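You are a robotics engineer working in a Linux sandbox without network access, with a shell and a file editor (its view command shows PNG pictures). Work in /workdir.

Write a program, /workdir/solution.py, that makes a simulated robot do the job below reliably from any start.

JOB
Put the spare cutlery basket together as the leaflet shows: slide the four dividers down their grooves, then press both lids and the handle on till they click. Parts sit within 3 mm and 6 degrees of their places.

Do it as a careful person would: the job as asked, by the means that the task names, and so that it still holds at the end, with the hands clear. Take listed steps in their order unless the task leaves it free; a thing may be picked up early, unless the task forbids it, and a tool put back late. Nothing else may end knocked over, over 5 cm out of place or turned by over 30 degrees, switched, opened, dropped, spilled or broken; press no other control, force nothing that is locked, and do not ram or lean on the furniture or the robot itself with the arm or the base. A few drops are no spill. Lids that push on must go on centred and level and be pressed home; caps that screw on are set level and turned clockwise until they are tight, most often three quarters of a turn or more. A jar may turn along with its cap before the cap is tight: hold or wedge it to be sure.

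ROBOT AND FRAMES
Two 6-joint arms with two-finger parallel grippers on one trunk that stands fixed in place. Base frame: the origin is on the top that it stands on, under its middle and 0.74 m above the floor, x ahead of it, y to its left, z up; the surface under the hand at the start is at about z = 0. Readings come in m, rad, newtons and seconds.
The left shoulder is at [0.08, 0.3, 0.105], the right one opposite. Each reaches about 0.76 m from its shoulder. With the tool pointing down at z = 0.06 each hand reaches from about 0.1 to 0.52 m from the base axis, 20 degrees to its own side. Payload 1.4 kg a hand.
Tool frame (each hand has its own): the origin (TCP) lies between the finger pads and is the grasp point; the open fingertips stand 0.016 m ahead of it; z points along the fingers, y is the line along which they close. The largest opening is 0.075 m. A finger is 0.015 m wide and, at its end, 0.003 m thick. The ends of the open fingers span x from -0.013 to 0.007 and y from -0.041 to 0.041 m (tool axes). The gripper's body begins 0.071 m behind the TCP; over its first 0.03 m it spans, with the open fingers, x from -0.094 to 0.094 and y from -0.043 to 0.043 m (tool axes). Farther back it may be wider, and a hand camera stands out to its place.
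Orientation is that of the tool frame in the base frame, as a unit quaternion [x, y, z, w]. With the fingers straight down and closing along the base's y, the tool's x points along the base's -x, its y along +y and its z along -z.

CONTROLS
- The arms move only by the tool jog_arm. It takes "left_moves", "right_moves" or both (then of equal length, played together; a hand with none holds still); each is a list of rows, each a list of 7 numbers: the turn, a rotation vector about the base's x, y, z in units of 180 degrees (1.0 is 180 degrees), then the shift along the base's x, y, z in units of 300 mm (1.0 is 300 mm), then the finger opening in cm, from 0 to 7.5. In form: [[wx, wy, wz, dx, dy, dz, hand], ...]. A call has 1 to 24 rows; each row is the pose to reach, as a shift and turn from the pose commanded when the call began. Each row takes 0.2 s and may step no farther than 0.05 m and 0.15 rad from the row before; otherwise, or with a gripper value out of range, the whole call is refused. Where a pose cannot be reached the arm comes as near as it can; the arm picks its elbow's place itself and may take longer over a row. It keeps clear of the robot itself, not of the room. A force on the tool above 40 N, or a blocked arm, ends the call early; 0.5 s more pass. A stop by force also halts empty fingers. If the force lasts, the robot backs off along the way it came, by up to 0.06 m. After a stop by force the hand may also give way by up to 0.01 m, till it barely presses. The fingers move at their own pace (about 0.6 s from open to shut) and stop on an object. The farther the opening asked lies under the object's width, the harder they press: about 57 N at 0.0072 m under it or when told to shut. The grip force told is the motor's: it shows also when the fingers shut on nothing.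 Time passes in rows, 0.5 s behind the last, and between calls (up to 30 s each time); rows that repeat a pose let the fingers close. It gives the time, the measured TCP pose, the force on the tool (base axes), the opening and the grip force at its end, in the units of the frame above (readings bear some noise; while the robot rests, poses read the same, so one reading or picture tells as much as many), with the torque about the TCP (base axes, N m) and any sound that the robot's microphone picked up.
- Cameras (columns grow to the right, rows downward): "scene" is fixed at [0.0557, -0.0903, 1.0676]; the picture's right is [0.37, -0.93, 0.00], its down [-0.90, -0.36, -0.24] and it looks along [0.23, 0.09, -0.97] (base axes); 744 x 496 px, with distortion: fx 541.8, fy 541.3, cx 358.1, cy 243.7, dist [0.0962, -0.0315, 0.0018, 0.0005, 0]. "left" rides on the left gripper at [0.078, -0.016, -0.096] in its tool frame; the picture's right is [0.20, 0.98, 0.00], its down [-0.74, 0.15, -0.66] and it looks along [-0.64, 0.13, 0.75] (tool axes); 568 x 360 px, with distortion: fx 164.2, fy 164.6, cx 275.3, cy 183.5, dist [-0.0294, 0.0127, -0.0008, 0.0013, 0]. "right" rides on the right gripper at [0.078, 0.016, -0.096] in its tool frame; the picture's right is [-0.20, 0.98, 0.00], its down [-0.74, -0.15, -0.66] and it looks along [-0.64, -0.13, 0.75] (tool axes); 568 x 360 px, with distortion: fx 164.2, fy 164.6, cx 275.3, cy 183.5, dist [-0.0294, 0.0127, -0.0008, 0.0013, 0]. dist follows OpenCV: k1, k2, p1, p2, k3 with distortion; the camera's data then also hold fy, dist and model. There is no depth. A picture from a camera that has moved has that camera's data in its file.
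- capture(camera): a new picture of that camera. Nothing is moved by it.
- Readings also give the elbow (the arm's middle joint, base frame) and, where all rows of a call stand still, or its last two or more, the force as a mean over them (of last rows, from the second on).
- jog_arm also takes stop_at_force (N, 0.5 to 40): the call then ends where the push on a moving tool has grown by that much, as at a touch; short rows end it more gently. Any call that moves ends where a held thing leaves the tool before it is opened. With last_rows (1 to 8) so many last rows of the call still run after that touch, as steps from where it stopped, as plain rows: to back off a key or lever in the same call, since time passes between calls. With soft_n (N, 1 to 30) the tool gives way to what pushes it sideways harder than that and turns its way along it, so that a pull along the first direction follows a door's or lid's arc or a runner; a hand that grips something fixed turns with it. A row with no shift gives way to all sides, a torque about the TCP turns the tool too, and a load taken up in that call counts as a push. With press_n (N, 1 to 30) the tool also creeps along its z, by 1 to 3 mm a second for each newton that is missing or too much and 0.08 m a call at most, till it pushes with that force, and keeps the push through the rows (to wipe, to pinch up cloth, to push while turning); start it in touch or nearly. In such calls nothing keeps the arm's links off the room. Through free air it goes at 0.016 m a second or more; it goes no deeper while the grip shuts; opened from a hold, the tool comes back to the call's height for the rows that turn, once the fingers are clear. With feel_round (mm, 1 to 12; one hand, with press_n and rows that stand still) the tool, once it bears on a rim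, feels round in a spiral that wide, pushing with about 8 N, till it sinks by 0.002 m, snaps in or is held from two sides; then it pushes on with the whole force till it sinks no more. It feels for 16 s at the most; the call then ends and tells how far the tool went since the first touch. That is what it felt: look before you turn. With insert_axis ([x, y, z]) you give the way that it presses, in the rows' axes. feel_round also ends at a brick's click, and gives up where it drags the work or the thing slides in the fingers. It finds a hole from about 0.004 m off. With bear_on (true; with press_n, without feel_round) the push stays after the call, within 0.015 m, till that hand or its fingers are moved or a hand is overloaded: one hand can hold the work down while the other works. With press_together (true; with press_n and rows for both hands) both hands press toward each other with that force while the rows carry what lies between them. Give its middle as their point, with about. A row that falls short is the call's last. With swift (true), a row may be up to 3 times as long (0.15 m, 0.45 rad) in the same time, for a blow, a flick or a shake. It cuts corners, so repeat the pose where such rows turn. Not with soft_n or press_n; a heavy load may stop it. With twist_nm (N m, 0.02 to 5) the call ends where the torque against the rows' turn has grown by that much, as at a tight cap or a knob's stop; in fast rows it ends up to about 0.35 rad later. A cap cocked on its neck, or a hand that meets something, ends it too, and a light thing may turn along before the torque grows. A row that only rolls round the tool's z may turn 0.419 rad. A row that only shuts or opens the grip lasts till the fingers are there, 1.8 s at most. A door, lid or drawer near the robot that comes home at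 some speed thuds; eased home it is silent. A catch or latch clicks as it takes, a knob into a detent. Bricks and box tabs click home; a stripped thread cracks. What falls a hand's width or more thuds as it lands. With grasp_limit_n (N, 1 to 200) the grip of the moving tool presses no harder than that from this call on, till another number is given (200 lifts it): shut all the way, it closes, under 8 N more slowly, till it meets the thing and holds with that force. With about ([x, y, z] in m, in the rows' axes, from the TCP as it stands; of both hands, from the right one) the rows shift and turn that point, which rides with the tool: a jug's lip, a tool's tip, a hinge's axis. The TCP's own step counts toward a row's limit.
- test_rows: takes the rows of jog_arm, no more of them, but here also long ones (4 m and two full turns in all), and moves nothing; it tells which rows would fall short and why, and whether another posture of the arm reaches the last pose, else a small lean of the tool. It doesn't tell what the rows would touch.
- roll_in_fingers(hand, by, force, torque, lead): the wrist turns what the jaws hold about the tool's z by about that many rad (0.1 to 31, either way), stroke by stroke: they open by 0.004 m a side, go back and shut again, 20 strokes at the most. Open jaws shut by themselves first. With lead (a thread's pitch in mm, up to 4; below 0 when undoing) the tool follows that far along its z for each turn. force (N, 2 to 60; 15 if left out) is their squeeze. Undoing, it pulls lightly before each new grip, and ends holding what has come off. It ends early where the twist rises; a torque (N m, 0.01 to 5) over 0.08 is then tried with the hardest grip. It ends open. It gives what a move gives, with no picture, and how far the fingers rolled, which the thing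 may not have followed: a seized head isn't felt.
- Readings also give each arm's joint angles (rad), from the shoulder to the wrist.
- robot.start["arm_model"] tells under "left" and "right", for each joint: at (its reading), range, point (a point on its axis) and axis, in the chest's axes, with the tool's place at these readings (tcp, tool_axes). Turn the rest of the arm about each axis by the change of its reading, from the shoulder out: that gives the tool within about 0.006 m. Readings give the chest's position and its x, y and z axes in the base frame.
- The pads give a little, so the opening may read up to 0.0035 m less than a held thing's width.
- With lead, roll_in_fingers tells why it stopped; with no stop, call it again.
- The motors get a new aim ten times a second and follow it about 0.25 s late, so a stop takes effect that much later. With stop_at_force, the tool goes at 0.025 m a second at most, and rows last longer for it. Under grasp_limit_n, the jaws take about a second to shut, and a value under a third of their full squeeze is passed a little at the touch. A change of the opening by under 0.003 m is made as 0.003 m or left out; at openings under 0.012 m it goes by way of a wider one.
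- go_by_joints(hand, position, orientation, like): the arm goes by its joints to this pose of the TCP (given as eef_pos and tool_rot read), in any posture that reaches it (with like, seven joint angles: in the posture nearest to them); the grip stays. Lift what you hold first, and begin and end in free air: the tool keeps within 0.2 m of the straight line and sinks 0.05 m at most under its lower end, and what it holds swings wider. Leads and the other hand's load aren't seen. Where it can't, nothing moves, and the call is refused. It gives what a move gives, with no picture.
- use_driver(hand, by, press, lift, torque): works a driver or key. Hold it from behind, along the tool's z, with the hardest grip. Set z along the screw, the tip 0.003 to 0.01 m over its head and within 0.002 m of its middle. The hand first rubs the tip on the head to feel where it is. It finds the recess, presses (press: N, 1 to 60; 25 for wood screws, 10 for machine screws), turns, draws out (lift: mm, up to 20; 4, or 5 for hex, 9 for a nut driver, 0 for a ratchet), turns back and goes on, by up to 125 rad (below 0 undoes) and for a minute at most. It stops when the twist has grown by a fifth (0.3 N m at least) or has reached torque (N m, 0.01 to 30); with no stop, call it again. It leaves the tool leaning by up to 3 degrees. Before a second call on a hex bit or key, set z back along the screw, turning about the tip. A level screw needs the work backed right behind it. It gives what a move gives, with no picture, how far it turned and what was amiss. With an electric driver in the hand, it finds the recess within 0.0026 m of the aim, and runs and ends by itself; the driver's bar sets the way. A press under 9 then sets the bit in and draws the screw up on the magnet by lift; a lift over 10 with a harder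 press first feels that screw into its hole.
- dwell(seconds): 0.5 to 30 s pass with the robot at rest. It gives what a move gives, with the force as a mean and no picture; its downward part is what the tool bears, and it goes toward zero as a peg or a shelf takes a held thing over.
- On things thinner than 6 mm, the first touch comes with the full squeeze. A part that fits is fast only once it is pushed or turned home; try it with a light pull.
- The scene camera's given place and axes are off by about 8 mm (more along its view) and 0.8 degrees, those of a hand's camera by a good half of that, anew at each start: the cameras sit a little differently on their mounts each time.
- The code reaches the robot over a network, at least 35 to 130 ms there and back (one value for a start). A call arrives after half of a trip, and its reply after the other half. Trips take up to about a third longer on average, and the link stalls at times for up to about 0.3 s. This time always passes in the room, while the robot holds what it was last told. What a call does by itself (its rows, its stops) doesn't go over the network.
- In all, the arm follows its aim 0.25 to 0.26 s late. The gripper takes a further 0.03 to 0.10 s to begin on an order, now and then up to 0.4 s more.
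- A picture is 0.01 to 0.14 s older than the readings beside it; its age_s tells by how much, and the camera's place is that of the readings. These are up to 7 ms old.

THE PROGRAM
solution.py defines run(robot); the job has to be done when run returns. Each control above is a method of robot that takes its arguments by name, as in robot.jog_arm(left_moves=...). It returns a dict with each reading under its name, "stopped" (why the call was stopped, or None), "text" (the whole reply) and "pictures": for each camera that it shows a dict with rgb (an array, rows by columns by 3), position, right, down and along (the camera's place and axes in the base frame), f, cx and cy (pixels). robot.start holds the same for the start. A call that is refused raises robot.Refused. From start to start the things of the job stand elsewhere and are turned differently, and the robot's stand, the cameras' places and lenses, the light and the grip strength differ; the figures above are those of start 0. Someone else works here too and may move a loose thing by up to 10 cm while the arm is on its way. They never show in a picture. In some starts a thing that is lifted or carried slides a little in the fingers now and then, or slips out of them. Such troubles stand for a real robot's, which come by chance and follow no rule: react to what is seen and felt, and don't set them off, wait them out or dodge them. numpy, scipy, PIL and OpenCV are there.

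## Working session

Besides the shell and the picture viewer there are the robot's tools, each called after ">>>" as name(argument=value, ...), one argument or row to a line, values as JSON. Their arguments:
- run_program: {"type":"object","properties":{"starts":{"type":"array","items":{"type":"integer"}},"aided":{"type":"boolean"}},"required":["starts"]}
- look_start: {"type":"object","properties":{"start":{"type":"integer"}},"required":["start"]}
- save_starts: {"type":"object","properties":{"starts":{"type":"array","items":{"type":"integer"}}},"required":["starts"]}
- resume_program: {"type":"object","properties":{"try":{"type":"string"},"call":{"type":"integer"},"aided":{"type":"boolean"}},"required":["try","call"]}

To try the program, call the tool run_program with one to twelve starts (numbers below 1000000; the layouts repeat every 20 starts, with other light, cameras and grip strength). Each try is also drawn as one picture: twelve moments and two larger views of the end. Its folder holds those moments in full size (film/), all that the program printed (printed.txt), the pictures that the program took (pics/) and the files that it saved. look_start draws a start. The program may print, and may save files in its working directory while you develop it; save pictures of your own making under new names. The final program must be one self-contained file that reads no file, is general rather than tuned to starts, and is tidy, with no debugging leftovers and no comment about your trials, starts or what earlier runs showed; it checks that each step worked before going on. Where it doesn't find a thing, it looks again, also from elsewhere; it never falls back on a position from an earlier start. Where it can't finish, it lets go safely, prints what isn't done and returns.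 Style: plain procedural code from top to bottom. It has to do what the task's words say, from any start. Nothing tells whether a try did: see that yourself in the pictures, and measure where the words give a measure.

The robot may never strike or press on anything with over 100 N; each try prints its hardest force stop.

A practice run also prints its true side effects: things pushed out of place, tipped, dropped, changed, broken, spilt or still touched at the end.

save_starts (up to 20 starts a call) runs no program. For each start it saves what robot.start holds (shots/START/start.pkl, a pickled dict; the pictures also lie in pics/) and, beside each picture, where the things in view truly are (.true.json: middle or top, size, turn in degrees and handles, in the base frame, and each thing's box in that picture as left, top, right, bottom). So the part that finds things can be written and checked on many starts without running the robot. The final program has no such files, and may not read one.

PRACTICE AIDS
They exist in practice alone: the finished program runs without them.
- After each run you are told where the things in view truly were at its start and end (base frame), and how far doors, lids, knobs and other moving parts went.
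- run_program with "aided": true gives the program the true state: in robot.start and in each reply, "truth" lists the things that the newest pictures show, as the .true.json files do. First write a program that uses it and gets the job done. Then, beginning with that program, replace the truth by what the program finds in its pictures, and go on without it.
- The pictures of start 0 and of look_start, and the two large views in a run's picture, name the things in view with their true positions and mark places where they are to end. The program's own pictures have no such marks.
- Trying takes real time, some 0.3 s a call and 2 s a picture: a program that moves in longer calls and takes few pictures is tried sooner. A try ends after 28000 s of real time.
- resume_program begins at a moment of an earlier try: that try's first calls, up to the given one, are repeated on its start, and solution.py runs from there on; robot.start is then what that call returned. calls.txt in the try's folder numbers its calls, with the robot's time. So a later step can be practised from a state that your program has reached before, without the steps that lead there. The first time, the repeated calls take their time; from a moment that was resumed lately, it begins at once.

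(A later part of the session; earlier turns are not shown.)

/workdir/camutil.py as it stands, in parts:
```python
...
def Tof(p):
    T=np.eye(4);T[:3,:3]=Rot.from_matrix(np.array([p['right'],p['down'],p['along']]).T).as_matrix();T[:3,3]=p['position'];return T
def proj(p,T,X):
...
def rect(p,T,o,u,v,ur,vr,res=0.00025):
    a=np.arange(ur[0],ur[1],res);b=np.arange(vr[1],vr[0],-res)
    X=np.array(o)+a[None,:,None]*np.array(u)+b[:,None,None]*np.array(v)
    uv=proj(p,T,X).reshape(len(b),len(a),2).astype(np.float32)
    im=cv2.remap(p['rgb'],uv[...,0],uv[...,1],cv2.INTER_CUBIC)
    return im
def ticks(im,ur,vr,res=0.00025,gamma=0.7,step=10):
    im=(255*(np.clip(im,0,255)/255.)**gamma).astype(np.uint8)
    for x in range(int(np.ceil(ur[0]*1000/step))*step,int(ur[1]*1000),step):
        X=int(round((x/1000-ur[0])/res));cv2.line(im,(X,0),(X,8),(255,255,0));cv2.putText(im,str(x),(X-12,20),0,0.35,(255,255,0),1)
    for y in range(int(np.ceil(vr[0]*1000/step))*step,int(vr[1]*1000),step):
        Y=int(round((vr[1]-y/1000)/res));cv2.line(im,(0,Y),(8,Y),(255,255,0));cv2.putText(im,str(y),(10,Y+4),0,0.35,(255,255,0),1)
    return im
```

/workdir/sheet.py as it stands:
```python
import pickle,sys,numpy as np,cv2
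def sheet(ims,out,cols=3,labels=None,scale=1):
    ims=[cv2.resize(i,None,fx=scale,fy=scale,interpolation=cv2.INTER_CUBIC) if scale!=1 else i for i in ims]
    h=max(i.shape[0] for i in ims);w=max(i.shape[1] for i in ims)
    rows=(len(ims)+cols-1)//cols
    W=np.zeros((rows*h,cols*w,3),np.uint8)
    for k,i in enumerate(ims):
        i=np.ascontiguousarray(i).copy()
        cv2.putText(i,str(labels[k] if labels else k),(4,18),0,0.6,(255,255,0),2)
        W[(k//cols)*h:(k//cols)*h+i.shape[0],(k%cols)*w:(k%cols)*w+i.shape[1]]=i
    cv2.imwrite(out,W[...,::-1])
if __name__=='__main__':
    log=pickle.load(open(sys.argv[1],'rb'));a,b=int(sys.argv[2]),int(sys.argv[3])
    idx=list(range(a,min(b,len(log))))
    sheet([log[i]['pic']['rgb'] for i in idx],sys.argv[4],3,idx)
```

View /workdir/v/a.png

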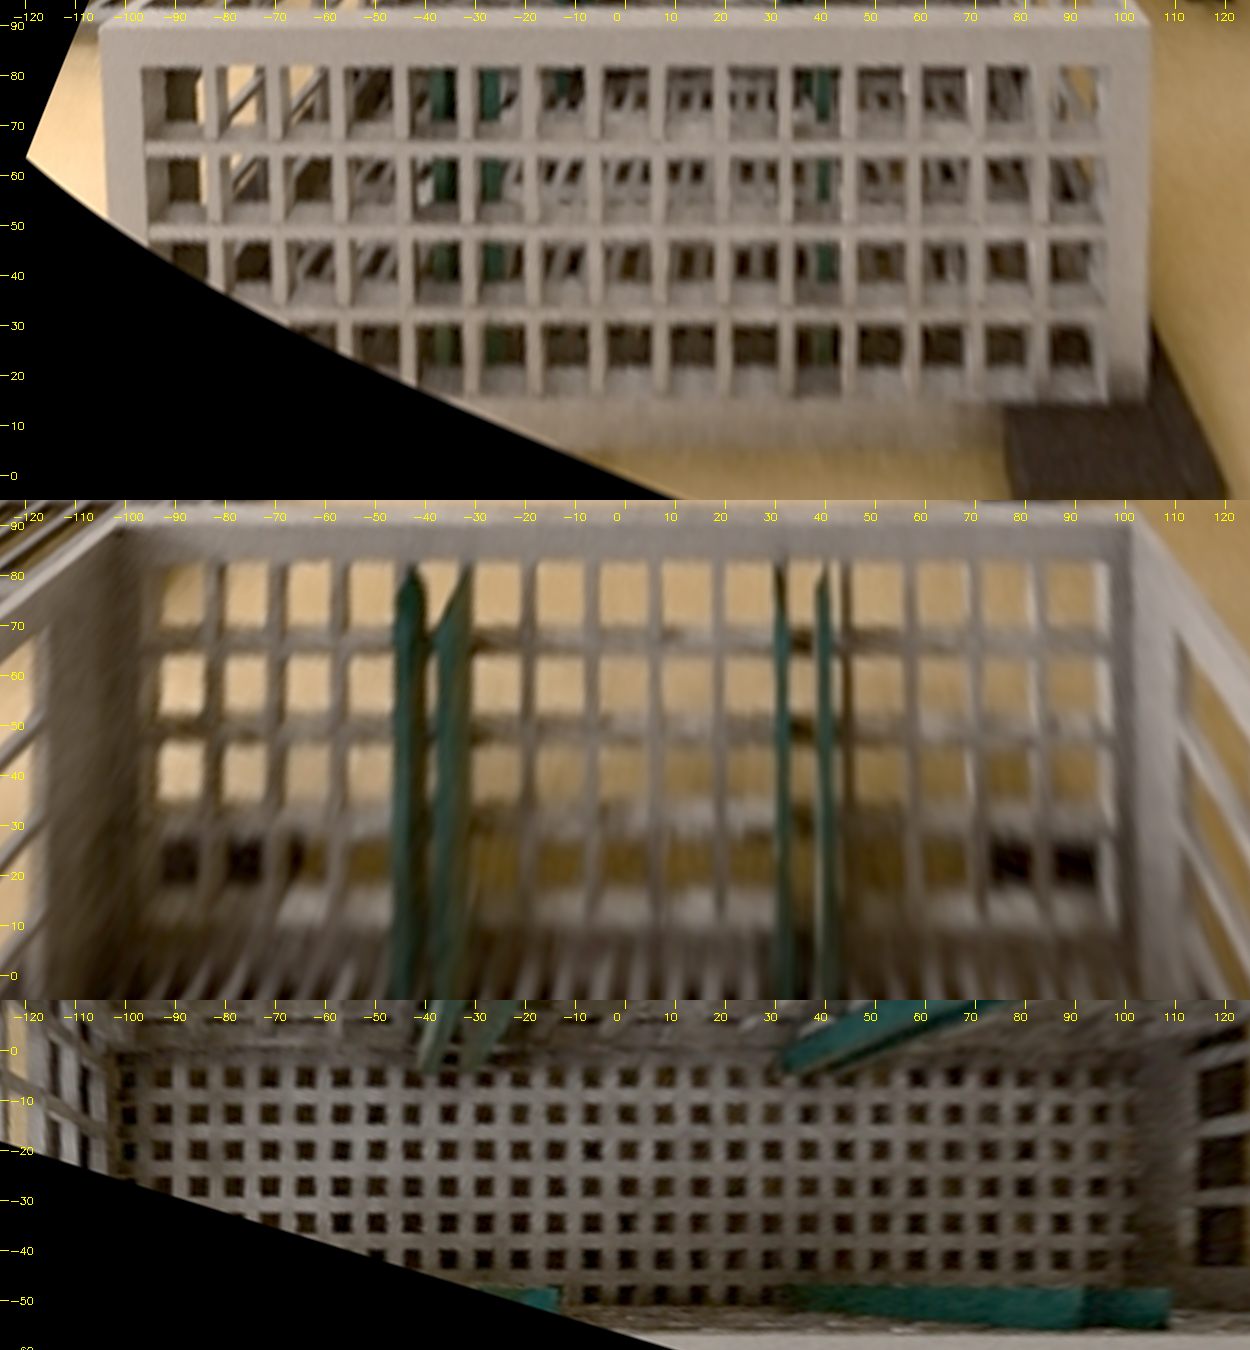

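```bash
cd /workdir; cat > vis.py <<'EOF'
import cv2
import numpy as np
from scipy.spatial.transform import Rotation

MM = 0.001
TILE = 14


def pose(p=(0, 0, 0), rot=None):
    T = np.eye(4)
    T[:3, 3] = p
    if rot is not None:
        T[:3, :3] = rot
    return T


def turn(w):
    return Rotation.from_rotvec(w).as_matrix()


def rotvec(R):
    return Rotation.from_matrix(R).as_rotvec()


def inv(T):
    return pose(-T[:3, :3].T @ T[:3, 3], T[:3, :3].T)


def nudge(T, d):
    """T shifted by d[:3] and turned by d[3:], both in its own axes."""
    return T @ pose(d[:3], turn(d[3:]))


def gap(A, B):
    """The nudge that takes pose A to pose B."""
    D = inv(A) @ B
    return np.r_[D[:3, 3], rotvec(D[:3, :3])]


def apply(T, X):
    return np.asarray(X, float) @ T[:3, :3].T + T[:3, 3]


def box(stuff, x, y, z, holes=None, cuts=()):
    """A block (mm). holes: (axis, edges, edges) of a lattice; cuts: (normal, point) of bevels."""
    lo, hi = np.sort(np.array([x, y, z], float), axis=1).T * MM
    corners = np.array([[(lo, hi)[(n >> k) & 1][k] for k in range(3)] for n in range(8)])
    if holes:
        holes = (holes[0], np.float32(holes[1]) * MM, np.float32(holes[2]) * MM)
    cuts = [(np.array(n) / np.linalg.norm(n), np.array(p) * MM) for n, p in cuts]
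    return dict(stuff=stuff, lo=lo, hi=hi, corners=corners, holes=holes, cuts=cuts)


def lattice(first, last, count, bar):
    """Edges of `count` holes between two limits, parted by bars."""
    lines = np.linspace(first, last, count + 1)
    return np.r_[first, np.ravel(lines[1:-1, None] + [-bar / 2, bar / 2]), last]


EDGES = np.array([(n, n | k) for n in range(8) for k in (1, 2, 4) if not n & k])


def pixel_span(corners, u, v):
    """Rows and columns of the ray grid that a block (corners in camera axes) may cover."""
    near = 0.01
    if corners[:, 2].max() <= near:
        return None
    if corners[:, 2].min() < near:
        a, b = corners[EDGES[:, 0]], corners[EDGES[:, 1]]
        cross = (a[:, 2] < near) != (b[:, 2] < near)
        a, b = a[cross], b[cross]
        corners = np.vstack([corners[corners[:, 2] >= near],
                             a + (b - a) * ((near - a[:, 2]) / (b[:, 2] - a[:, 2]))[:, None]])
    x, y = corners[:, 0] / corners[:, 2], corners[:, 1] / corners[:, 2]
    x0, x1 = np.searchsorted(u, [x.min(), x.max()])
    y0, y1 = np.searchsorted(v, [y.min(), y.max()])
    return (slice(y0, y1), slice(x0, x1)) if x1 > x0 and y1 > y0 else None


def render(u, v, bodies):
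    """Ray-casts bodies [(blocks, pose in the camera)]: face label, depth and body number per ray."""
    depth = np.full((len(v), len(u)), 9, np.float32)
    label = np.zeros(depth.shape, np.int16)
    owner = np.full(depth.shape, -1, np.int8)
    for number, (blocks, T) in enumerate(bodies):
        R = np.float32(T[:3, :3].T)
        eye = np.float32(-R @ T[:3, 3])
        for b in blocks:
            span = pixel_span(apply(T, b["corners"]), u, v)
            if span is None:
                continue
            ray = [R[k, 0] * u[None, span[1]] + (R[k, 1] * v[span[0], None] + R[k, 2] + np.float32(1e-7))
                   for k in range(3)]
            ends = [(np.float32(b["lo"][k] - eye[k]) / ray[k], np.float32(b["hi"][k] - eye[k]) / ray[k])
                    for k in range(3)]
            enter = [np.minimum(*e) for e in ends]
            t = np.maximum(np.maximum(enter[0], enter[1]), enter[2])
            leave = np.minimum(np.minimum(np.maximum(*ends[0]), np.maximum(*ends[1])), np.maximum(*ends[2]))
            hit = np.nonzero((t < leave) & (t > 0) & (t < depth[span]))
            if not len(hit[0]):
                continue
            t, leave, ray = t[hit], leave[hit], np.array([r[hit] for r in ray])
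            axis = (t == enter[1][hit]) + 2 * ((t == enter[2][hit]) & (t != enter[1][hit]))
            if b["holes"]:
                inside = axis == b["holes"][0]
                walls = []
                across = [k for k in range(3) if k != b["holes"][0]]
                for k, edges in zip(across, b["holes"][1:]):
                    cell = np.searchsorted(edges, eye[k] + t * ray[k])
                    inside &= cell % 2 == 1
                    walls.append((edges[np.clip(cell - (ray[k] < 0), 0, len(edges) - 1)] - eye[k]) / ray[k])
                t = np.where(inside, np.minimum(*walls), t)
                axis = np.where(inside, np.where(walls[0] < walls[1], *across), axis)
            face = 2 * axis + (np.take_along_axis(ray, axis[None], 0)[0] < 0)
            for normal, point in b["cuts"]:
                slope = np.float32(normal) @ ray
                cut = np.float32(normal @ (point - eye)) / slope
                main = np.argmax(np.abs(normal))
                face = np.where((slope < 0) & (cut > t), 2 * main + (normal[main] > 0), face)
                t = np.where(slope < 0, np.maximum(t, cut), t)
                leave = np.where(slope > 0, np.minimum(leave, cut), leave)
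            seen = (t < leave) & (t < depth[span][hit])
            hit = hit[0][seen], hit[1][seen]
            depth[span][hit] = t[seen]
            label[span][hit] = 6 * b["stuff"] + face[seen]
            owner[span][hit] = number
    return label, depth, owner


def straighten(pic):
    """A picture as an ideal pinhole view, with the camera's pose as the robot reads it."""
    K = np.array([[pic["f"], 0, pic["cx"]], [0, pic.get("fy", pic["f"]), pic["cy"]], [0, 0, 1.0]])
    size = pic["rgb"].shape[1::-1]
    mx, my = cv2.initUndistortRectifyMap(K, np.array(pic.get("dist", np.zeros(5)), float), None, K, size, cv2.CV_32F)
    image = cv2.remap(np.float32(pic["rgb"]), mx, my, cv2.INTER_CUBIC, borderMode=cv2.BORDER_REPLICATE)
    valid = (mx > 0) & (my > 0) & (mx < size[0] - 1) & (my < size[1] - 1)
    axes = Rotation.from_matrix(np.array([pic["right"], pic["down"], pic["along"]]).T).as_matrix()
    return dict(image=image, valid=valid, K=K, read=pose(pic["position"], axes))


def project(view, X):
    """Pixels of points given in the camera's axes."""
    return X[..., :2] / np.maximum(X[..., 2:], 1e-3) * np.diag(view["K"])[:2] + view["K"][:2, 2]


def tiles(a):
    h, w = a.shape[0] // TILE, a.shape[1] // TILE
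    return a.reshape(h, TILE, w, TILE, -1).swapaxes(1, 2).reshape(h * w, TILE * TILE, -1)


def coverage(view, window, shrink, fine, bodies, names=None):
    """How much of each pixel of the window each kind of face covers, with depth and owner."""
    x0, y0, w, h = window
    K = view["K"]
    u = np.float32((x0 - 0.5 + (np.arange(w * fine) + 0.5) * shrink / fine - K[0, 2]) / K[0, 0])
    v = np.float32((y0 - 0.5 + (np.arange(h * fine) + 0.5) * shrink / fine - K[1, 2]) / K[1, 1])
    label, depth, owner = render(u, v, bodies)
    if names is None:
        names = np.nonzero(np.bincount(label.ravel()))[0]
    cover = np.stack([cv2.resize(cv2.compare(label, int(n), cv2.CMP_EQ), (w, h), interpolation=cv2.INTER_AREA)
                      for n in names], -1)
    blur = 0.85 if shrink == 1 else 0.8
    cover = cv2.GaussianBlur(np.float32(cover) / 255, (0, 0), blur).reshape(h, w, -1)
    # An edge moves with the nearer of the two surfaces that meet at it.
    key = np.float32(np.floor(depth * 1e4) * 32 + owner + 1)
    key = cv2.erode(key, np.ones((2 * fine + 1, 2 * fine + 1), np.uint8))[fine // 2::fine, fine // 2::fine]
    rays = np.stack(np.broadcast_arrays(u.reshape(w, fine).mean(1)[None], v.reshape(h, fine).mean(1)[:, None], np.float32(1)), -1)
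    return cover, names, rays * (key // 32 * 1e-4)[..., None], np.int8(key % 32 - 1)


def window_round(view, bodies, shrink):
    """The part of the picture, in whole tiles of shrunken pixels, that holds the bodies."""
    H, W = view["valid"].shape
    K = view["K"]
    u, v = (np.arange(W) - K[0, 2]) / K[0, 0], (np.arange(H) - K[1, 2]) / K[1, 1]
    spans = [s for blocks, T in bodies for b in blocks if (s := pixel_span(apply(T, b["corners"]), u, v))]
    if not spans:
        return None
    out, step = [], TILE * shrink
    for k, size in ((1, W), (0, H)):
        lo = max(0, min(s[k].start for s in spans) - 4 * shrink)
        hi = min(size, max(s[k].stop for s in spans) + 4 * shrink)
        count = min(-(-(hi - lo) // step), size // step)
        out.append((min(lo, size - count * step), count * TILE))
    return out[0][0], out[1][0], out[0][1], out[1][1]


def compare(view, bodies, wanted, shrink, fine=2, extra=None):
    """Compares a picture with the rendered bodies. Each tile gets its own face colours.
    Returns the normal equations for nudges of the wanted bodies and how well each one fits."""
    window = window_round(view, [bodies[n] for n in wanted], shrink)
    size = 6 * len(wanted)
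    if window is None:
        return np.zeros((size, size)), np.zeros(size), np.zeros((len(wanted), 2))
    x0, y0, w, h = window
    crop = np.s_[y0:y0 + h * shrink, x0:x0 + w * shrink]
    image = cv2.resize(view["image"][crop], (w, h), interpolation=cv2.INTER_AREA)
    image = cv2.GaussianBlur(image, (0, 0), 0.5 if shrink == 1 else 0.8)
    valid = cv2.resize(np.float32(view["valid"][crop]), (w, h), interpolation=cv2.INTER_AREA) > 0.9
    cover, names, points, owner = coverage(view, window, shrink, fine, bodies)
    mine = np.isin(owner, wanted) & valid
    use = (cv2.dilate(np.uint8(mine), np.ones((5, 5), np.uint8)) > 0) & valid
    busy = tiles(mine).sum((1, 2)) > 6
    if not busy.any():
        return np.zeros((size, size)), np.zeros(size), np.zeros((len(wanted), 2))
    slopes = [tiles(cv2.Sobel(cover, -1, *d, ksize=1, scale=0.5).reshape(cover.shape))[busy] for d in ((1, 0), (0, 1))]
    use, image, points, owner = (tiles(a)[busy] for a in (use, image, points, owner))
    cover, image = tiles(cover)[busy] * use, image * use
    gram = cover.swapaxes(1, 2) @ cover
    moment = cover.swapaxes(1, 2) @ image
    eye = np.eye(len(names), dtype=np.float32)
    usual = np.linalg.solve(gram.sum(0) + eye, moment.sum(0) + image.sum((0, 1)) / use.sum())
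    stiff = 0.3 if shrink == 1 else 2.0
    solver = np.linalg.inv(gram + stiff * eye)
    colours = solver @ (moment + stiff * usual)
    rest = image - cover @ colours
    K = view["K"]
    gx, gy = (s @ colours * use * np.float32(K[k, k] / shrink) for k, s in enumerate(slopes))
    z = points[..., 2:]
    moves = []
    for n in wanted:
        T = np.float32(bodies[n][1])
        for k in range(6):
            d = np.broadcast_to(T[:3, k], points.shape) if k < 3 else np.cross(T[:3, k - 3], points - T[:3, 3])
            flow = (d[..., :2] - points[..., :2] / z * d[..., 2:]) / z * (owner == n)
            moves.append(-(gx * flow[..., :1] + gy * flow[..., 1:]))
    if extra:
        moves += extra(window, names, busy, colours, use)
    jac = np.stack(moves, -1)
    count = jac.shape[-1]
    flat = jac.reshape(len(jac), TILE * TILE, -1)
    jac = (flat - cover @ (solver @ (cover.swapaxes(1, 2) @ flat))).reshape(jac.shape)
    square = (rest ** 2).mean(2, keepdims=True)
    noise = square.sum(1, keepdims=True) / use.sum(1, keepdims=True) + 6
    weight = np.sqrt(1 / (noise + square / 3))
    jac = np.float64((jac * weight[..., None]).reshape(-1, count))
    # Agreement: the correlation of the picture's edges with the rendered ones, body by body.
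    real = [tiles(cv2.Sobel(cv2.GaussianBlur(cv2.resize(view["image"][crop], (w, h), interpolation=cv2.INTER_AREA),
                                             (0, 0), 0.5), -1, *d, ksize=1, scale=0.5))[busy] for d in ((1, 0), (0, 1))]
    drawn = [s @ colours for s in slopes]
    fits = []
    for n in wanted:
        m = use * (owner == n)
        both, one, other = (sum((a * b * m).sum((1, 2)) for a, b in zip(p, q))
                            for p, q in ((real, drawn), (real, real), (drawn, drawn)))
        area = m.sum((1, 2))
        fits.append(((both / np.sqrt(one * other + 1e-3) * area).sum() / (area.sum() + 1e-6), area.sum() * shrink ** 2))
    if 'debug' in view:
        out = np.zeros((len(busy), TILE * TILE, 3), np.float32); out[busy] = cover @ colours
        view['debug'] = (window, out.reshape(h // TILE, w // TILE, TILE, TILE, 3).swapaxes(1, 2).reshape(h, w, 3))
    return jac.T @ jac, jac.T @ (rest * weight).ravel(), np.array(fits)
EOF
cat > models.py <<'EOF'
from vis import *
GREY,TEAL,BLACK,WOOD,WHITE,SLATE,GREEN,SKIN=range(1,9)
P=dict(W=56,L=105,H=90,t=3,mid=1.5,hy=96,bar=2.6,z0=14,z1=82,hbar=2.6,fz0=8,fz1=11,fy=102,fx=53,fbar=3.4,ex=47,
 sa=11.4,sL=122,sz=60,sha=8.4,shy0=108,shy1=119,g=35,gw=3,rt=2.5,rd=5,rz=80,rc=8,rtop=0.5,mhy=96,
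 bx=62,by=111,bz=12,by0=77,foot=9)
def shell(p):
    W,L,H,t=p['W'],p['L'],p['H'],p['t']
    rows=lattice(p['z0'],p['z1'],4,p['hbar']); cols=lattice(-p['hy'],p['hy'],15,p['bar'])
    B=[box(GREY,(-p['mid'],p['mid']),(-L+t,L-t),(p['fz0'],H),(0,lattice(-p['mhy'],p['mhy'],15,p['bar']),rows)),
       box(GREY,(-W+t,W-t),(-L+t,L-t),(p['fz0'],p['fz1']),(2,lattice(-p['fx'],p['fx'],15,p['fbar']),lattice(-p['fy'],p['fy'],29,p['fbar'])))]
    for s in(-1,1):
        B+=[box(GREY,(s*W,s*(W-t)),(-L,L),(p['fz0'],H),(0,cols,rows)),
            box(GREY,(-W+t,W-t),(s*L,s*(L-t)),(p['fz0'],H),(1,lattice(-p['ex'],p['ex'],7,p['bar']),rows)),
            box(GREY,(-p['sa'],p['sa']),(s*L,s*p['sL']),(p['sz'],H),(2,[-p['sha'],p['sha']],sorted([s*p['shy0'],s*p['shy1']])))]
        for x0,x1 in((s*p['mid'],s*(p['mid']+p['rd'])),(s*(W-t),s*(W-t-p['rd']))):
            for g in(-p['g'],p['g']):
                for e in(-1,1):
                    B.append(box(TEAL,(x0,x1),(g+e*p['gw'],g+e*(p['gw']+p['rt'])),(p['fz1'],p['rz']),cuts=[((0,-e*p['rc'],p['rt']-p['rtop']),(0,g+e*p['gw'],p['rz']-p['rc']))]))
        B.append(box(BLACK,(-p['bx'],p['bx']),(s*(L+.5),s*p['by']),(0,p['bz'])))
        for e in(-1,1):
            B.append(box(BLACK,(e*(W+.5),e*p['bx']),(s*p['by0'],s*(L+.5)),(0,p['bz'])))
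    return B
def board(p): return [box(WOOD,(-90,230),(-430,430),(-22,0))]
EOF
cat > fit0.py <<'EOF'
import pickle,time,sys
from models import *
from sheet import sheet
np.set_printoptions(precision=2,suppress=True,linewidth=200)
log=pickle.load(open('runs/005_start4/log.pkl','rb'))
S=pose([0.243,-0.015,0.022])
def fmask(view,h):
    m=np.zeros(view['valid'].shape,np.uint8)
    P_={'left':[(226,148),(110,245),(150,360),(380,360),(412,295),(385,220),(322,166),(305,270),(215,285)],'right':[(230,170),(145,290),(180,360),(400,360),(435,255),(325,152),(330,285),(245,270)]}[h]
    cv2.fillPoly(m,[np.array(P_)],1); view['valid']&=cv2.dilate(m,np.ones((7,7)))==0
def align(view,T,B,levels=(4,4,4,4,2,2,2,2,1,1,1),verbose=False):
    for sh in levels:
        Hm,g,q=compare(view,[(B,T),(board(P),T)],[0],sh,2 if sh<4 else 4)
        d=np.linalg.solve(Hm+np.diag([1e4]*3+[1e2]*3),g); T=nudge(T,d)
        if verbose: print(sh,d[:3]*1e3,np.degrees(d[3:]),q)
    return T,q
if __name__=='__main__':
    T0=pickle.load(open('T0.pkl','rb'))
    B=shell(P);ims=[];out={}
    corr={h:inv(straighten(log[i]['pic'])['read'])@S@T0[i] for h,i in(('left',14),('right',32))}
    for i in [3,5,6,10,11,12,13,14,15,16,17,18,19,29,30,31,32,33]:
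        v=straighten(log[i]['pic']);fmask(v,log[i]['h']);v['debug']=1
        T=inv(T0[i]) if i in T0 else inv(v['read']@corr[log[i]['h']])@S
        t=time.time();T,q=align(v,T,B,verbose=i==14);out[i]=T
        d=gap(v['read'],S@inv(T));print(i,q,d[:3]*1e3,np.degrees(d[3:]),time.time()-t)
        (x0,y0,w,h),syn=v['debug'];im=np.zeros_like(v['image']);im[y0:y0+h,x0:x0+w]=syn
        ims.append(np.clip(np.vstack([v['image'][:200],im[:200]]),0,255).astype(np.uint8))
    pickle.dump(out,open('T1.pkl','wb'))
    sheet([ims[k] for k in(0,3,4,7,10,13,14,15,16)],'v/a.png',3)
EOF
python3 fit0.py
```

```text
3 [[    0.55 18503.  ]] [ 6.59 -5.62  6.35] [ 1.21 -0.35  2.13] 0.7721383571624756
5 [[    0.4 19496. ]] [ 1.59 -3.14  6.04] [1.88 1.28 2.44] 0.6886041164398193
6 [[    0.23 16726.  ]] [10.56  5.18 -2.3 ] [ 0.83 -0.13  3.73] 0.8139278888702393
10 [[    0.41 12878.  ]] [ 17.88 -15.82 -10.63] [-2.68 -3.55 -0.16] 0.516939640045166
11 [[    0.4 32717. ]] [14.37 16.51 11.06] [ 6.96 -3.33  1.5 ] 1.1559178829193115
12 [[    0.51 39775.  ]] [16.77  4.19  9.88] [ 4.19 -3.32 -1.13] 1.4705963134765625
13 [[    0.38 40474.  ]] [15.48  1.15  6.56] [ 2.81 -2.42  2.66] 1.3709821701049805
4 [-0.44  0.05 -0.34] [ 0.03  0.34 -0.36] [[    0.47 58880.  ]]
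4 [-0.1   0.13 -0.07] [-0.04  0.08 -0.12] [[    0.47 58592.  ]]
4 [-0.03  0.12 -0.01] [-0.02  0.04 -0.06] [[    0.47 58608.  ]]
4 [-0.01  0.13  0.07] [ 0.03  0.03 -0.04] [[    0.46 58624.  ]]
2 [-0.12 -0.32  0.18] [0.02 0.01 0.2 ] [[    0.53 56300.  ]]
2 [-0.25 -0.2   0.16] [-0.04  0.16  0.1 ] [[    0.56 56308.  ]]
2 [-0.32 -0.15  0.15] [-0.02  0.25  0.08] [[    0.58 56368.  ]]
2 [-0.32 -0.12  0.12] [-0.    0.26  0.07] [[    0.59 56336.  ]]
1 [-0.08 -0.05  0.15] [0.03 0.03 0.06] [[    0.62 53165.  ]]
1 [-0.05 -0.03  0.11] [0.04 0.01 0.06] [[    0.62 53201.  ]]
1 [-0.03 -0.02  0.07] [0.05 0.01 0.06] [[    0.62 53203.  ]]
14 [[    0.62 53203.  ]] [8.45 0.16 7.  ] [1.47 0.21 2.89] 1.689392328262329
15 [[    0.46 53314.  ]] [12.24  0.12  6.52] [ 1.83 -0.08  1.35] 1.5624325275421143
16 [[    0.46 43225.  ]] [ 7.83  2.44 13.28] [3.51 0.74 4.11] 1.126929521560669
17 [[    0.55 42711.  ]] [14.51 -6.03 10.1 ] [ 0.63 -0.26  3.18] 1.0636961460113525
18 [[    0.4 46918. ]] [ 9.57 -2.84 10.74] [1.76 0.33 3.97] 1.1717338562011719
19 [[    0.46 41763.  ]] [ 9.2   3.85 12.05] [3.8  0.24 2.87] 1.0927507877349854
29 [[    0.5 13856. ]] [ 2.48 -4.48  2.22] [ 1.09 -0.04  2.28] 0.4265141487121582
30 [[    0.51 22364.  ]] [  6.21 -11.34   0.55] [-0.92 -1.12  1.58] 0.6554043292999268
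31 [[    0.46 33166.  ]] [13.71 -9.83 -0.76] [-0.51 -2.8  -0.28] 0.8642082214355469
32 [[    0.51 50578.  ]] [ 2.11 -5.89 -0.88] [ 1.48 -0.57  2.16] 1.49448823928833
33 [[    0.45 16193.  ]] [ 9.13 -5.47 -3.01] [-0.79 -0.68 -0.03] 0.6860311031341553/workdir/vis.py:94: RuntimeWarning: divide by zero encountered in divide
  ends = [(np.float32(b["lo"][k] - eye[k]) / ray[k], np.float32(b["hi"][k] - eye[k]) / ray[k])
/workdir/vis.py:111: RuntimeWarning: divide by zero encountered in divide
  walls.append((edges[np.clip(cell - (ray[k] < 0), 0, len(edges) - 1)] - eye[k]) / ray[k])
```

View /workdir/v/a.png

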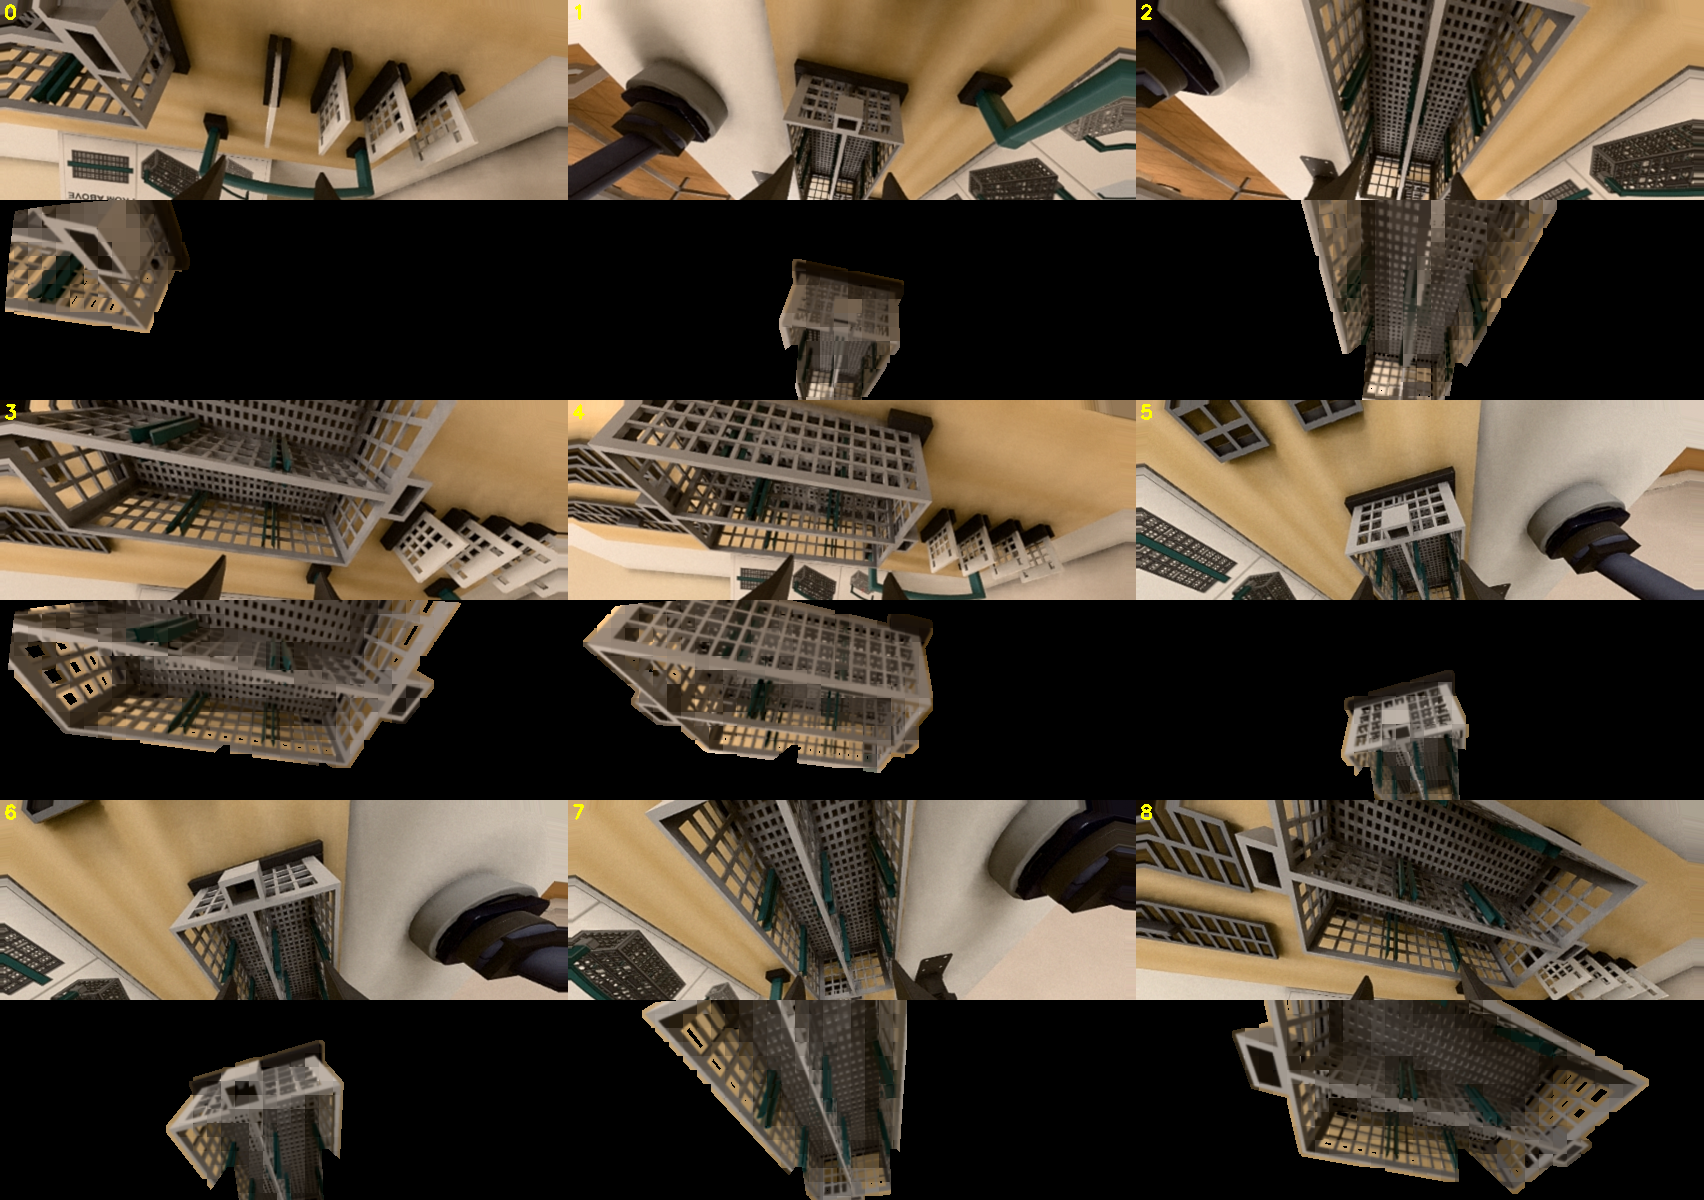

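```bash
cd /workdir; sed -i 's/^MM = 0.001/np.seterr(divide="ignore", invalid="ignore")\nMM = 0.001/' vis.py
cat > fitp.py <<'EOF'
import os; os.environ['OMP_NUM_THREADS']='1';os.environ['OPENBLAS_NUM_THREADS']='1'
import pickle,time,sys
from vis import *
from multiprocessing import Pool
cv2.setNumThreads(1)
G={}
def one(a):
    i,T,p,keys,sh=a
    view=G['views'][i];mk=G['mk']
    bodies=lambda p:mk(p,i,T)
    def extra(window,names,busy,colours,use):
        out=[]
        for k in keys:
            c=[]
            for s in(-1,1):
                q=dict(p);q[k]+=s*0.25
                c.append(tiles(coverage(view,window,sh,2,bodies(q),names)[0])[busy])
            out.append((c[1]-c[0])@colours*use/0.5)
        return out
    return compare(view,bodies(p),list(range(len(T))),sh,2,extra if keys else None)
def fit(views,Ts,mk,p,keys,levels,over=1.0,damp=1.):
    G['views']=views;G['mk']=mk
    with Pool(2) as pool:
      for sh in levels:
        ids=list(Ts);res=pool.map(one,[(i,Ts[i],p,keys,sh) for i in ids],1)
        off=np.cumsum([0]+[6*len(Ts[i]) for i in ids]);n=off[-1]+len(keys);Hm=np.zeros((n,n));g=np.zeros(n)
        for j,(h,gg,q) in enumerate(res):
            ix=np.r_[off[j]:off[j+1],off[-1]:n][:len(gg)]
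            Hm[np.ix_(ix,ix)]+=h;g[ix]+=gg
        reg=np.r_[np.tile([1e4]*3+[1e2]*3,off[-1]//6),[damp]*len(keys)]
        d=np.linalg.solve(Hm+np.diag(reg),g)*over
        for j,i in enumerate(ids): Ts[i]=[nudge(T,d[off[j]+6*m:off[j]+6*m+6]) for m,T in enumerate(Ts[i])]
        for k,x in zip(keys,d[off[-1]:]): p[k]+=float(np.clip(x,-1,1))
        print(sh,'q',np.round([r[2][0,0] for r in res],2),flush=True)
        if keys: print('   ',{k:round(p[k],2) for k in keys},flush=True)
    return Ts,p
EOF
cat > fit1.py <<'EOF'
from fitp import *
import models
from models import *
from fit0 import log,fmask
T1=pickle.load(open('T1.pkl','rb'))
views={}
for i in T1:
    views[i]=straighten(log[i]['pic']);fmask(views[i],log[i]['h'])
def mk(p,i,T):
    B=shell(p);B[1]['holes']=None
    return [(B,T[0]),(board(p),T[0])]
Ts={i:[T1[i]] for i in(3,13,14,15,17,19,30,31,32)}
p=dict(P)
Ts,p=fit(views,Ts,mk,p,[],[2]*8+[1]*4,1.8)
Ts,p=fit(views,Ts,mk,p,['L','t','mid','hy','z0','z1','ex','sa','hbar','bar'],[1]*6,1.5)
pickle.dump((Ts,p),open('T2.pkl','wb'))
EOF
time python3 fit1.py
cat > rect1.py <<'EOF'
import pickle,sys
from camutil import *
log=pickle.load(open('runs/005_start4/log.pkl','rb'))
Ts,p=pickle.load(open(sys.argv[1],'rb'))
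Ts={i:np.linalg.inv(T[0]) for i,T in Ts.items()}
def R_(i,o,u,v,ur,vr,res=0.0002): return ticks(rect(log[i]['pic'],Ts[i],o,u,v,ur,vr,res),ur,vr,res)
ur=(-.125,.125);u2=(-.0625,.0625)
A=[R_(17,(-.056,0,0),(0,1,0),(0,0,1),ur,(-.005,.095)),
R_(14,(0,0,.011),(0,1,0),(1,0,0),ur,(-.06,.06)),
R_(32,(0,0,.011),(0,1,0),(1,0,0),ur,(-.06,.01))]
B=[R_(30,(0,-.105,0),(1,0,0),(0,0,1),u2,(-.005,.095)),R_(32,(0,.102,0),(1,0,0),(0,0,1),u2,(-.015,.105)),R_(14,(0,0,.09),(1,0,0),(0,1,0),u2,(.07,.14))]
cv2.imwrite('v/a.png',np.hstack([np.vstack(A)[:1440],np.vstack(B)[:1440]])[...,::-1])
EOF
python3 rect1.py T2.pkl
```

```text
2 q [0.63 0.32 0.46 0.36 0.66 0.42 0.54 0.48 0.42]
2 q [0.63 0.37 0.47 0.37 0.66 0.45 0.53 0.49 0.43]
2 q [0.65 0.39 0.47 0.39 0.66 0.45 0.54 0.49 0.43]
2 q [0.75 0.4  0.47 0.39 0.65 0.45 0.53 0.5  0.43]
2 q [0.76 0.4  0.47 0.4  0.66 0.45 0.53 0.5  0.43]
2 q [0.76 0.4  0.47 0.41 0.66 0.45 0.53 0.5  0.43]
2 q [0.76 0.4  0.47 0.42 0.66 0.45 0.53 0.5  0.43]
2 q [0.76 0.41 0.47 0.42 0.66 0.45 0.53 0.5  0.43]
1 q [0.6  0.38 0.45 0.4  0.61 0.45 0.42 0.36 0.44]
1 q [0.61 0.38 0.46 0.42 0.67 0.46 0.47 0.38 0.44]
1 q [0.61 0.38 0.46 0.42 0.67 0.46 0.48 0.39 0.45]
1 q [0.61 0.38 0.46 0.42 0.67 0.46 0.49 0.39 0.45]
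1 q [0.61 0.38 0.46 0.42 0.67 0.47 0.49 0.39 0.45]
    {'L': 104.88, 't': 3.04, 'mid': 1.61, 'hy': 96.31, 'z0': 13.4, 'z1': 82.01, 'ex': 46.22, 'sa': 11.57, 'hbar': 2.81, 'bar': 2.45}
1 q [0.63 0.39 0.48 0.44 0.68 0.49 0.51 0.39 0.46]
    {'L': 104.86, 't': 3.05, 'mid': 1.7, 'hy': 96.54, 'z0': 12.96, 'z1': 82.04, 'ex': 45.63, 'sa': 11.62, 'hbar': 2.8, 'bar': 2.3}
1 q [0.65 0.39 0.5  0.45 0.68 0.5  0.53 0.39 0.47]
    {'L': 104.88, 't': 3.05, 'mid': 1.79, 'hy': 96.7, 'z0': 12.72, 'z1': 82.05, 'ex': 45.25, 'sa': 11.61, 'hbar': 2.69, 'bar': 2.21}
1 q [0.66 0.39 0.5  0.45 0.68 0.51 0.54 0.39 0.47]
    {'L': 104.91, 't': 3.05, 'mid': 1.89, 'hy': 96.8, 'z0': 12.56, 'z1': 82.06, 'ex': 45.06, 'sa': 11.61, 'hbar': 2.6, 'bar': 2.16}
1 q [0.66 0.39 0.49 0.45 0.68 0.51 0.54 0.39 0.47]
    {'L': 104.93, 't': 3.04, 'mid': 1.97, 'hy': 96.86, 'z0': 12.48, 'z1': 82.05, 'ex': 44.99, 'sa': 11.61, 'hbar': 2.52, 'bar': 2.14}
1 q [0.67 0.39 0.49 0.45 0.67 0.52 0.54 0.39 0.47]
    {'L': 104.95, 't': 3.04, 'mid': 2.03, 'hy': 96.9, 'z0': 12.43, 'z1': 82.05, 'ex': 44.97, 'sa': 11.62, 'hbar': 2.49, 'bar': 2.13}
real	1m37.500s
user	2m52.505s
sys	0m5.086s
```

View /workdir/v/a.png

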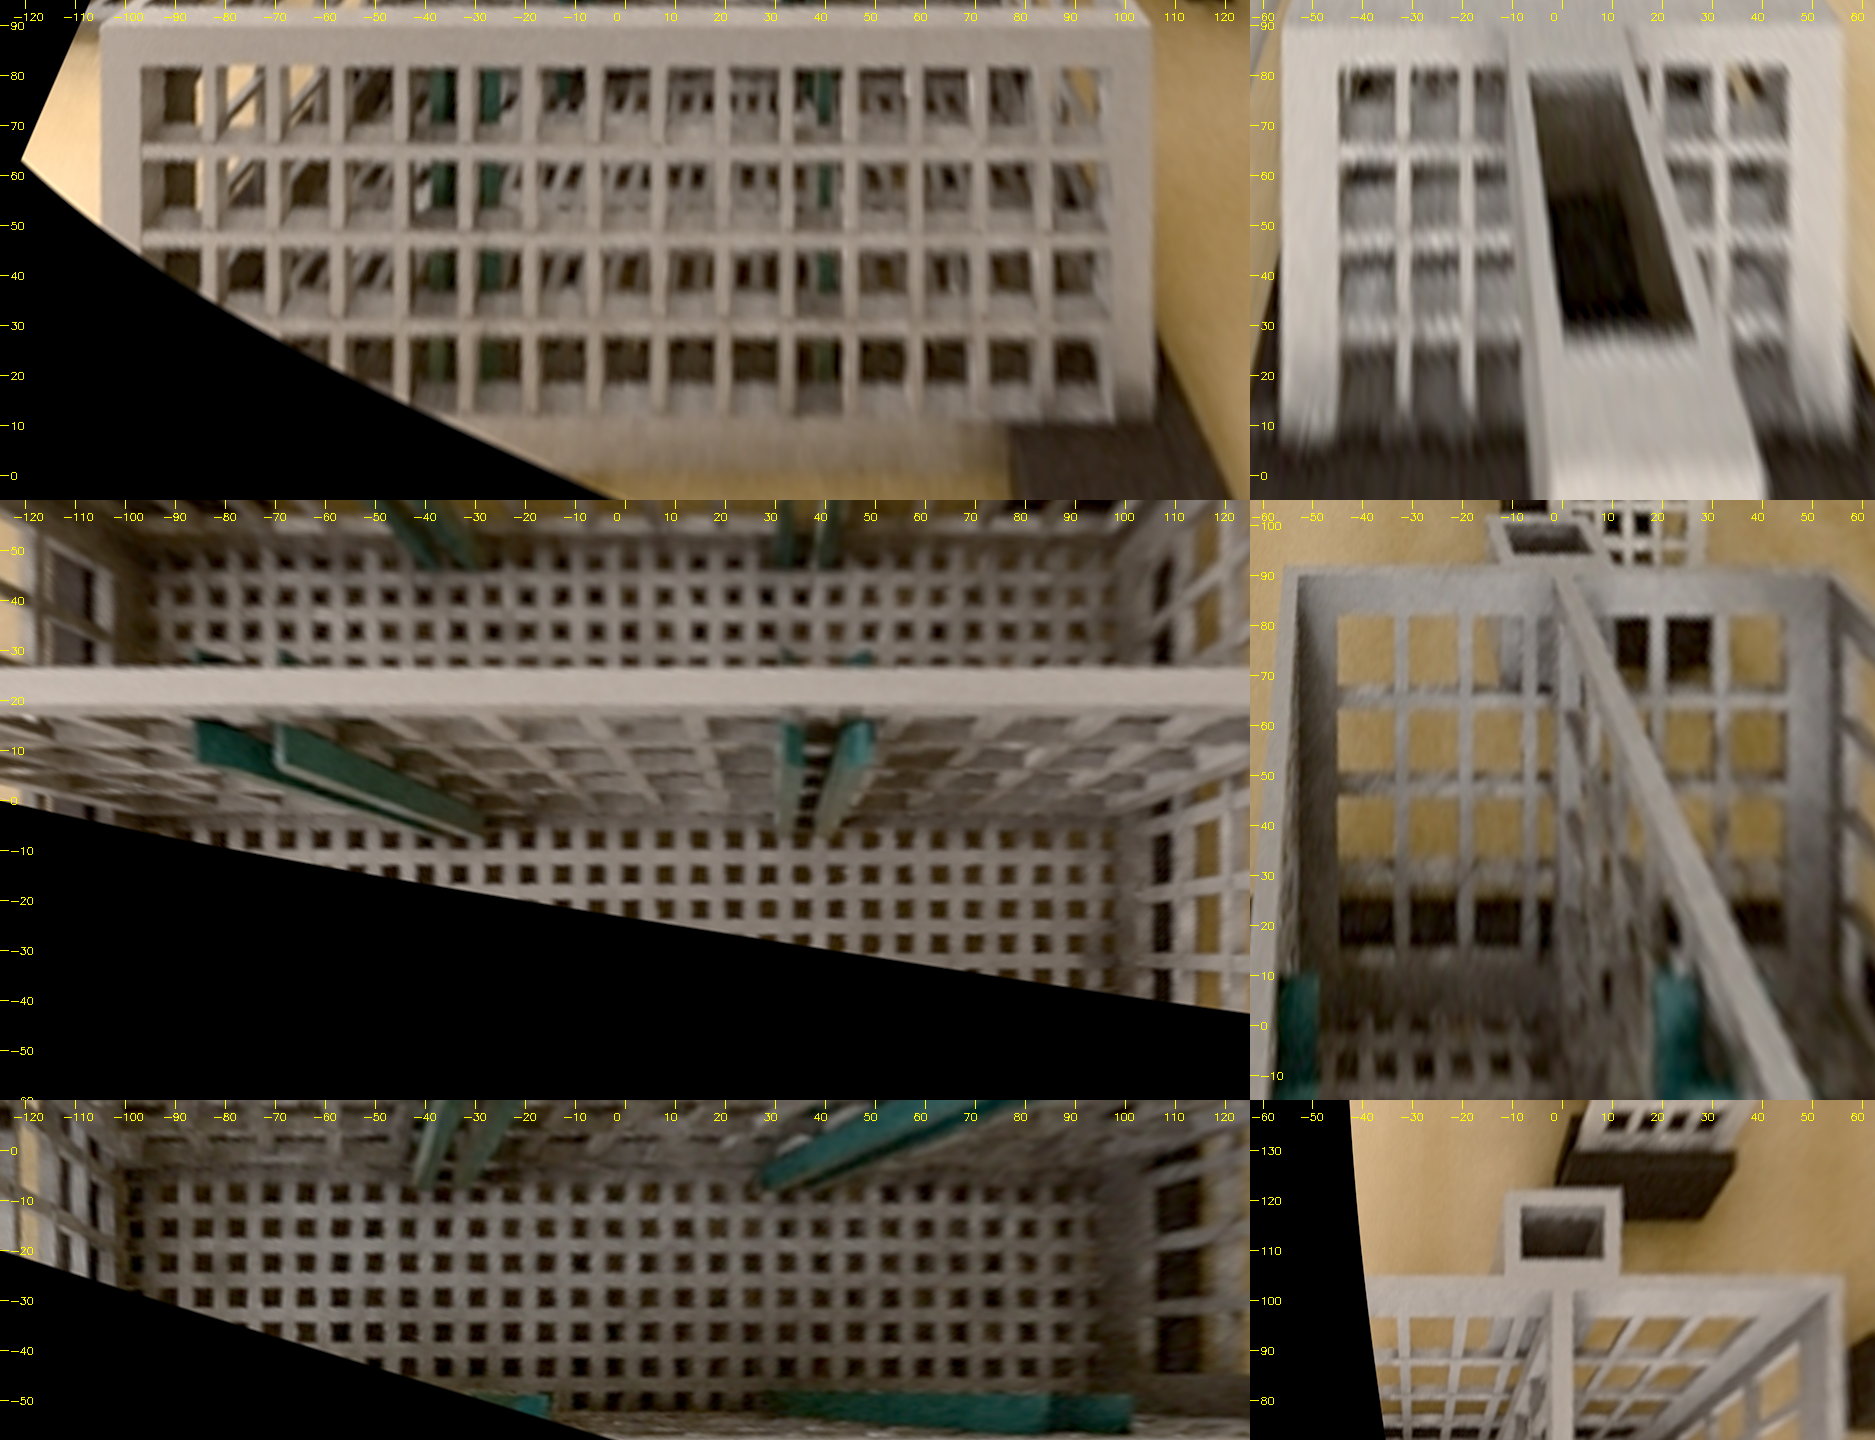

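```bash
cd /workdir; python3 - <<'EOF'
import re
s=open('models.py').read()
s=s.replace("lattice(-p['mhy'],p['mhy'],15,p['bar'])","lattice(-p['mhy'],p['mhy'],14,p['bar'])")
s=re.sub(r"P=dict\(.*?foot=9\)","""P=dict(W=56,L=105,H=90,t=3,mid=2,hy=97,bar=2.2,z0=12,z1=82,hbar=2.2,fz0=0,fz1=4,fy=102,fx=53,fbar=3.4,ex=45,
 sa=11.6,sL=122,sz=60,sha=8.4,shy0=108.3,shy1=118.7,g=35,gw=3,rt=2.5,rd=5,rz=80,rc=8,rtop=0.5,mhy=94,
 bx=62,by=111,bz=12,by0=77)""",s,flags=re.S)
open('models.py','w').write(s)
EOF
cat > fit1.py <<'EOF'
from fitp import *
from models import *
from fit0 import log,fmask
T1,_=pickle.load(open('T2.pkl','rb'))
views={}
for i in T1:
    views[i]=straighten(log[i]['pic']);fmask(views[i],log[i]['h'])
def mk(p,i,T):
    B=shell(p);B[1]['holes']=None
    return [(B,T[0]),(board(p),T[0])]
Ts={i:T1[i] for i in T1}
p=dict(P)
Ts,p=fit(views,Ts,mk,p,[],[1]*6,1.8)
pickle.dump((Ts,p),open('T3.pkl','wb'))
EOF
time python3 fit1.py
cat > rect1.py <<'EOF'
import pickle,sys
from camutil import *
log=pickle.load(open('runs/005_start4/log.pkl','rb'))
Ts,p=pickle.load(open(sys.argv[1],'rb'))
Ts={i:np.linalg.inv(T[0]) for i,T in Ts.items()}
def R_(i,o,u,v,ur,vr,res=0.0002): return ticks(rect(log[i]['pic'],Ts[i],o,u,v,ur,vr,res),ur,vr,res)
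ur=(-.125,.125);u2=(-.0625,.0625)
A=[R_(17,(-.002,0,0),(0,1,0),(0,0,1),ur,(.04,.095)),R_(32,(-.002,0,0),(0,1,0),(0,0,1),ur,(-.005,.095)),
R_(19,(0,0,.004),(0,1,0),(1,0,0),ur,(-.0,.06)),
R_(32,(0,0,.004),(0,1,0),(1,0,0),ur,(-.06,.01))]
cv2.imwrite('v/a.png',np.vstack(A)[...,::-1])
EOF
python3 rect1.py T3.pkl
```

```text
1 q [0.67 0.41 0.51 0.47 0.63 0.52 0.55 0.4  0.47]
1 q [0.67 0.43 0.51 0.47 0.62 0.52 0.55 0.4  0.47]
1 q [0.67 0.46 0.51 0.47 0.62 0.52 0.55 0.4  0.47]
1 q [0.67 0.5  0.51 0.47 0.62 0.52 0.55 0.4  0.47]
1 q [0.67 0.51 0.51 0.47 0.62 0.52 0.55 0.4  0.47]
1 q [0.67 0.51 0.51 0.47 0.62 0.52 0.55 0.41 0.47]
real	0m8.908s
user	0m13.201s
sys	0m1.867s
```

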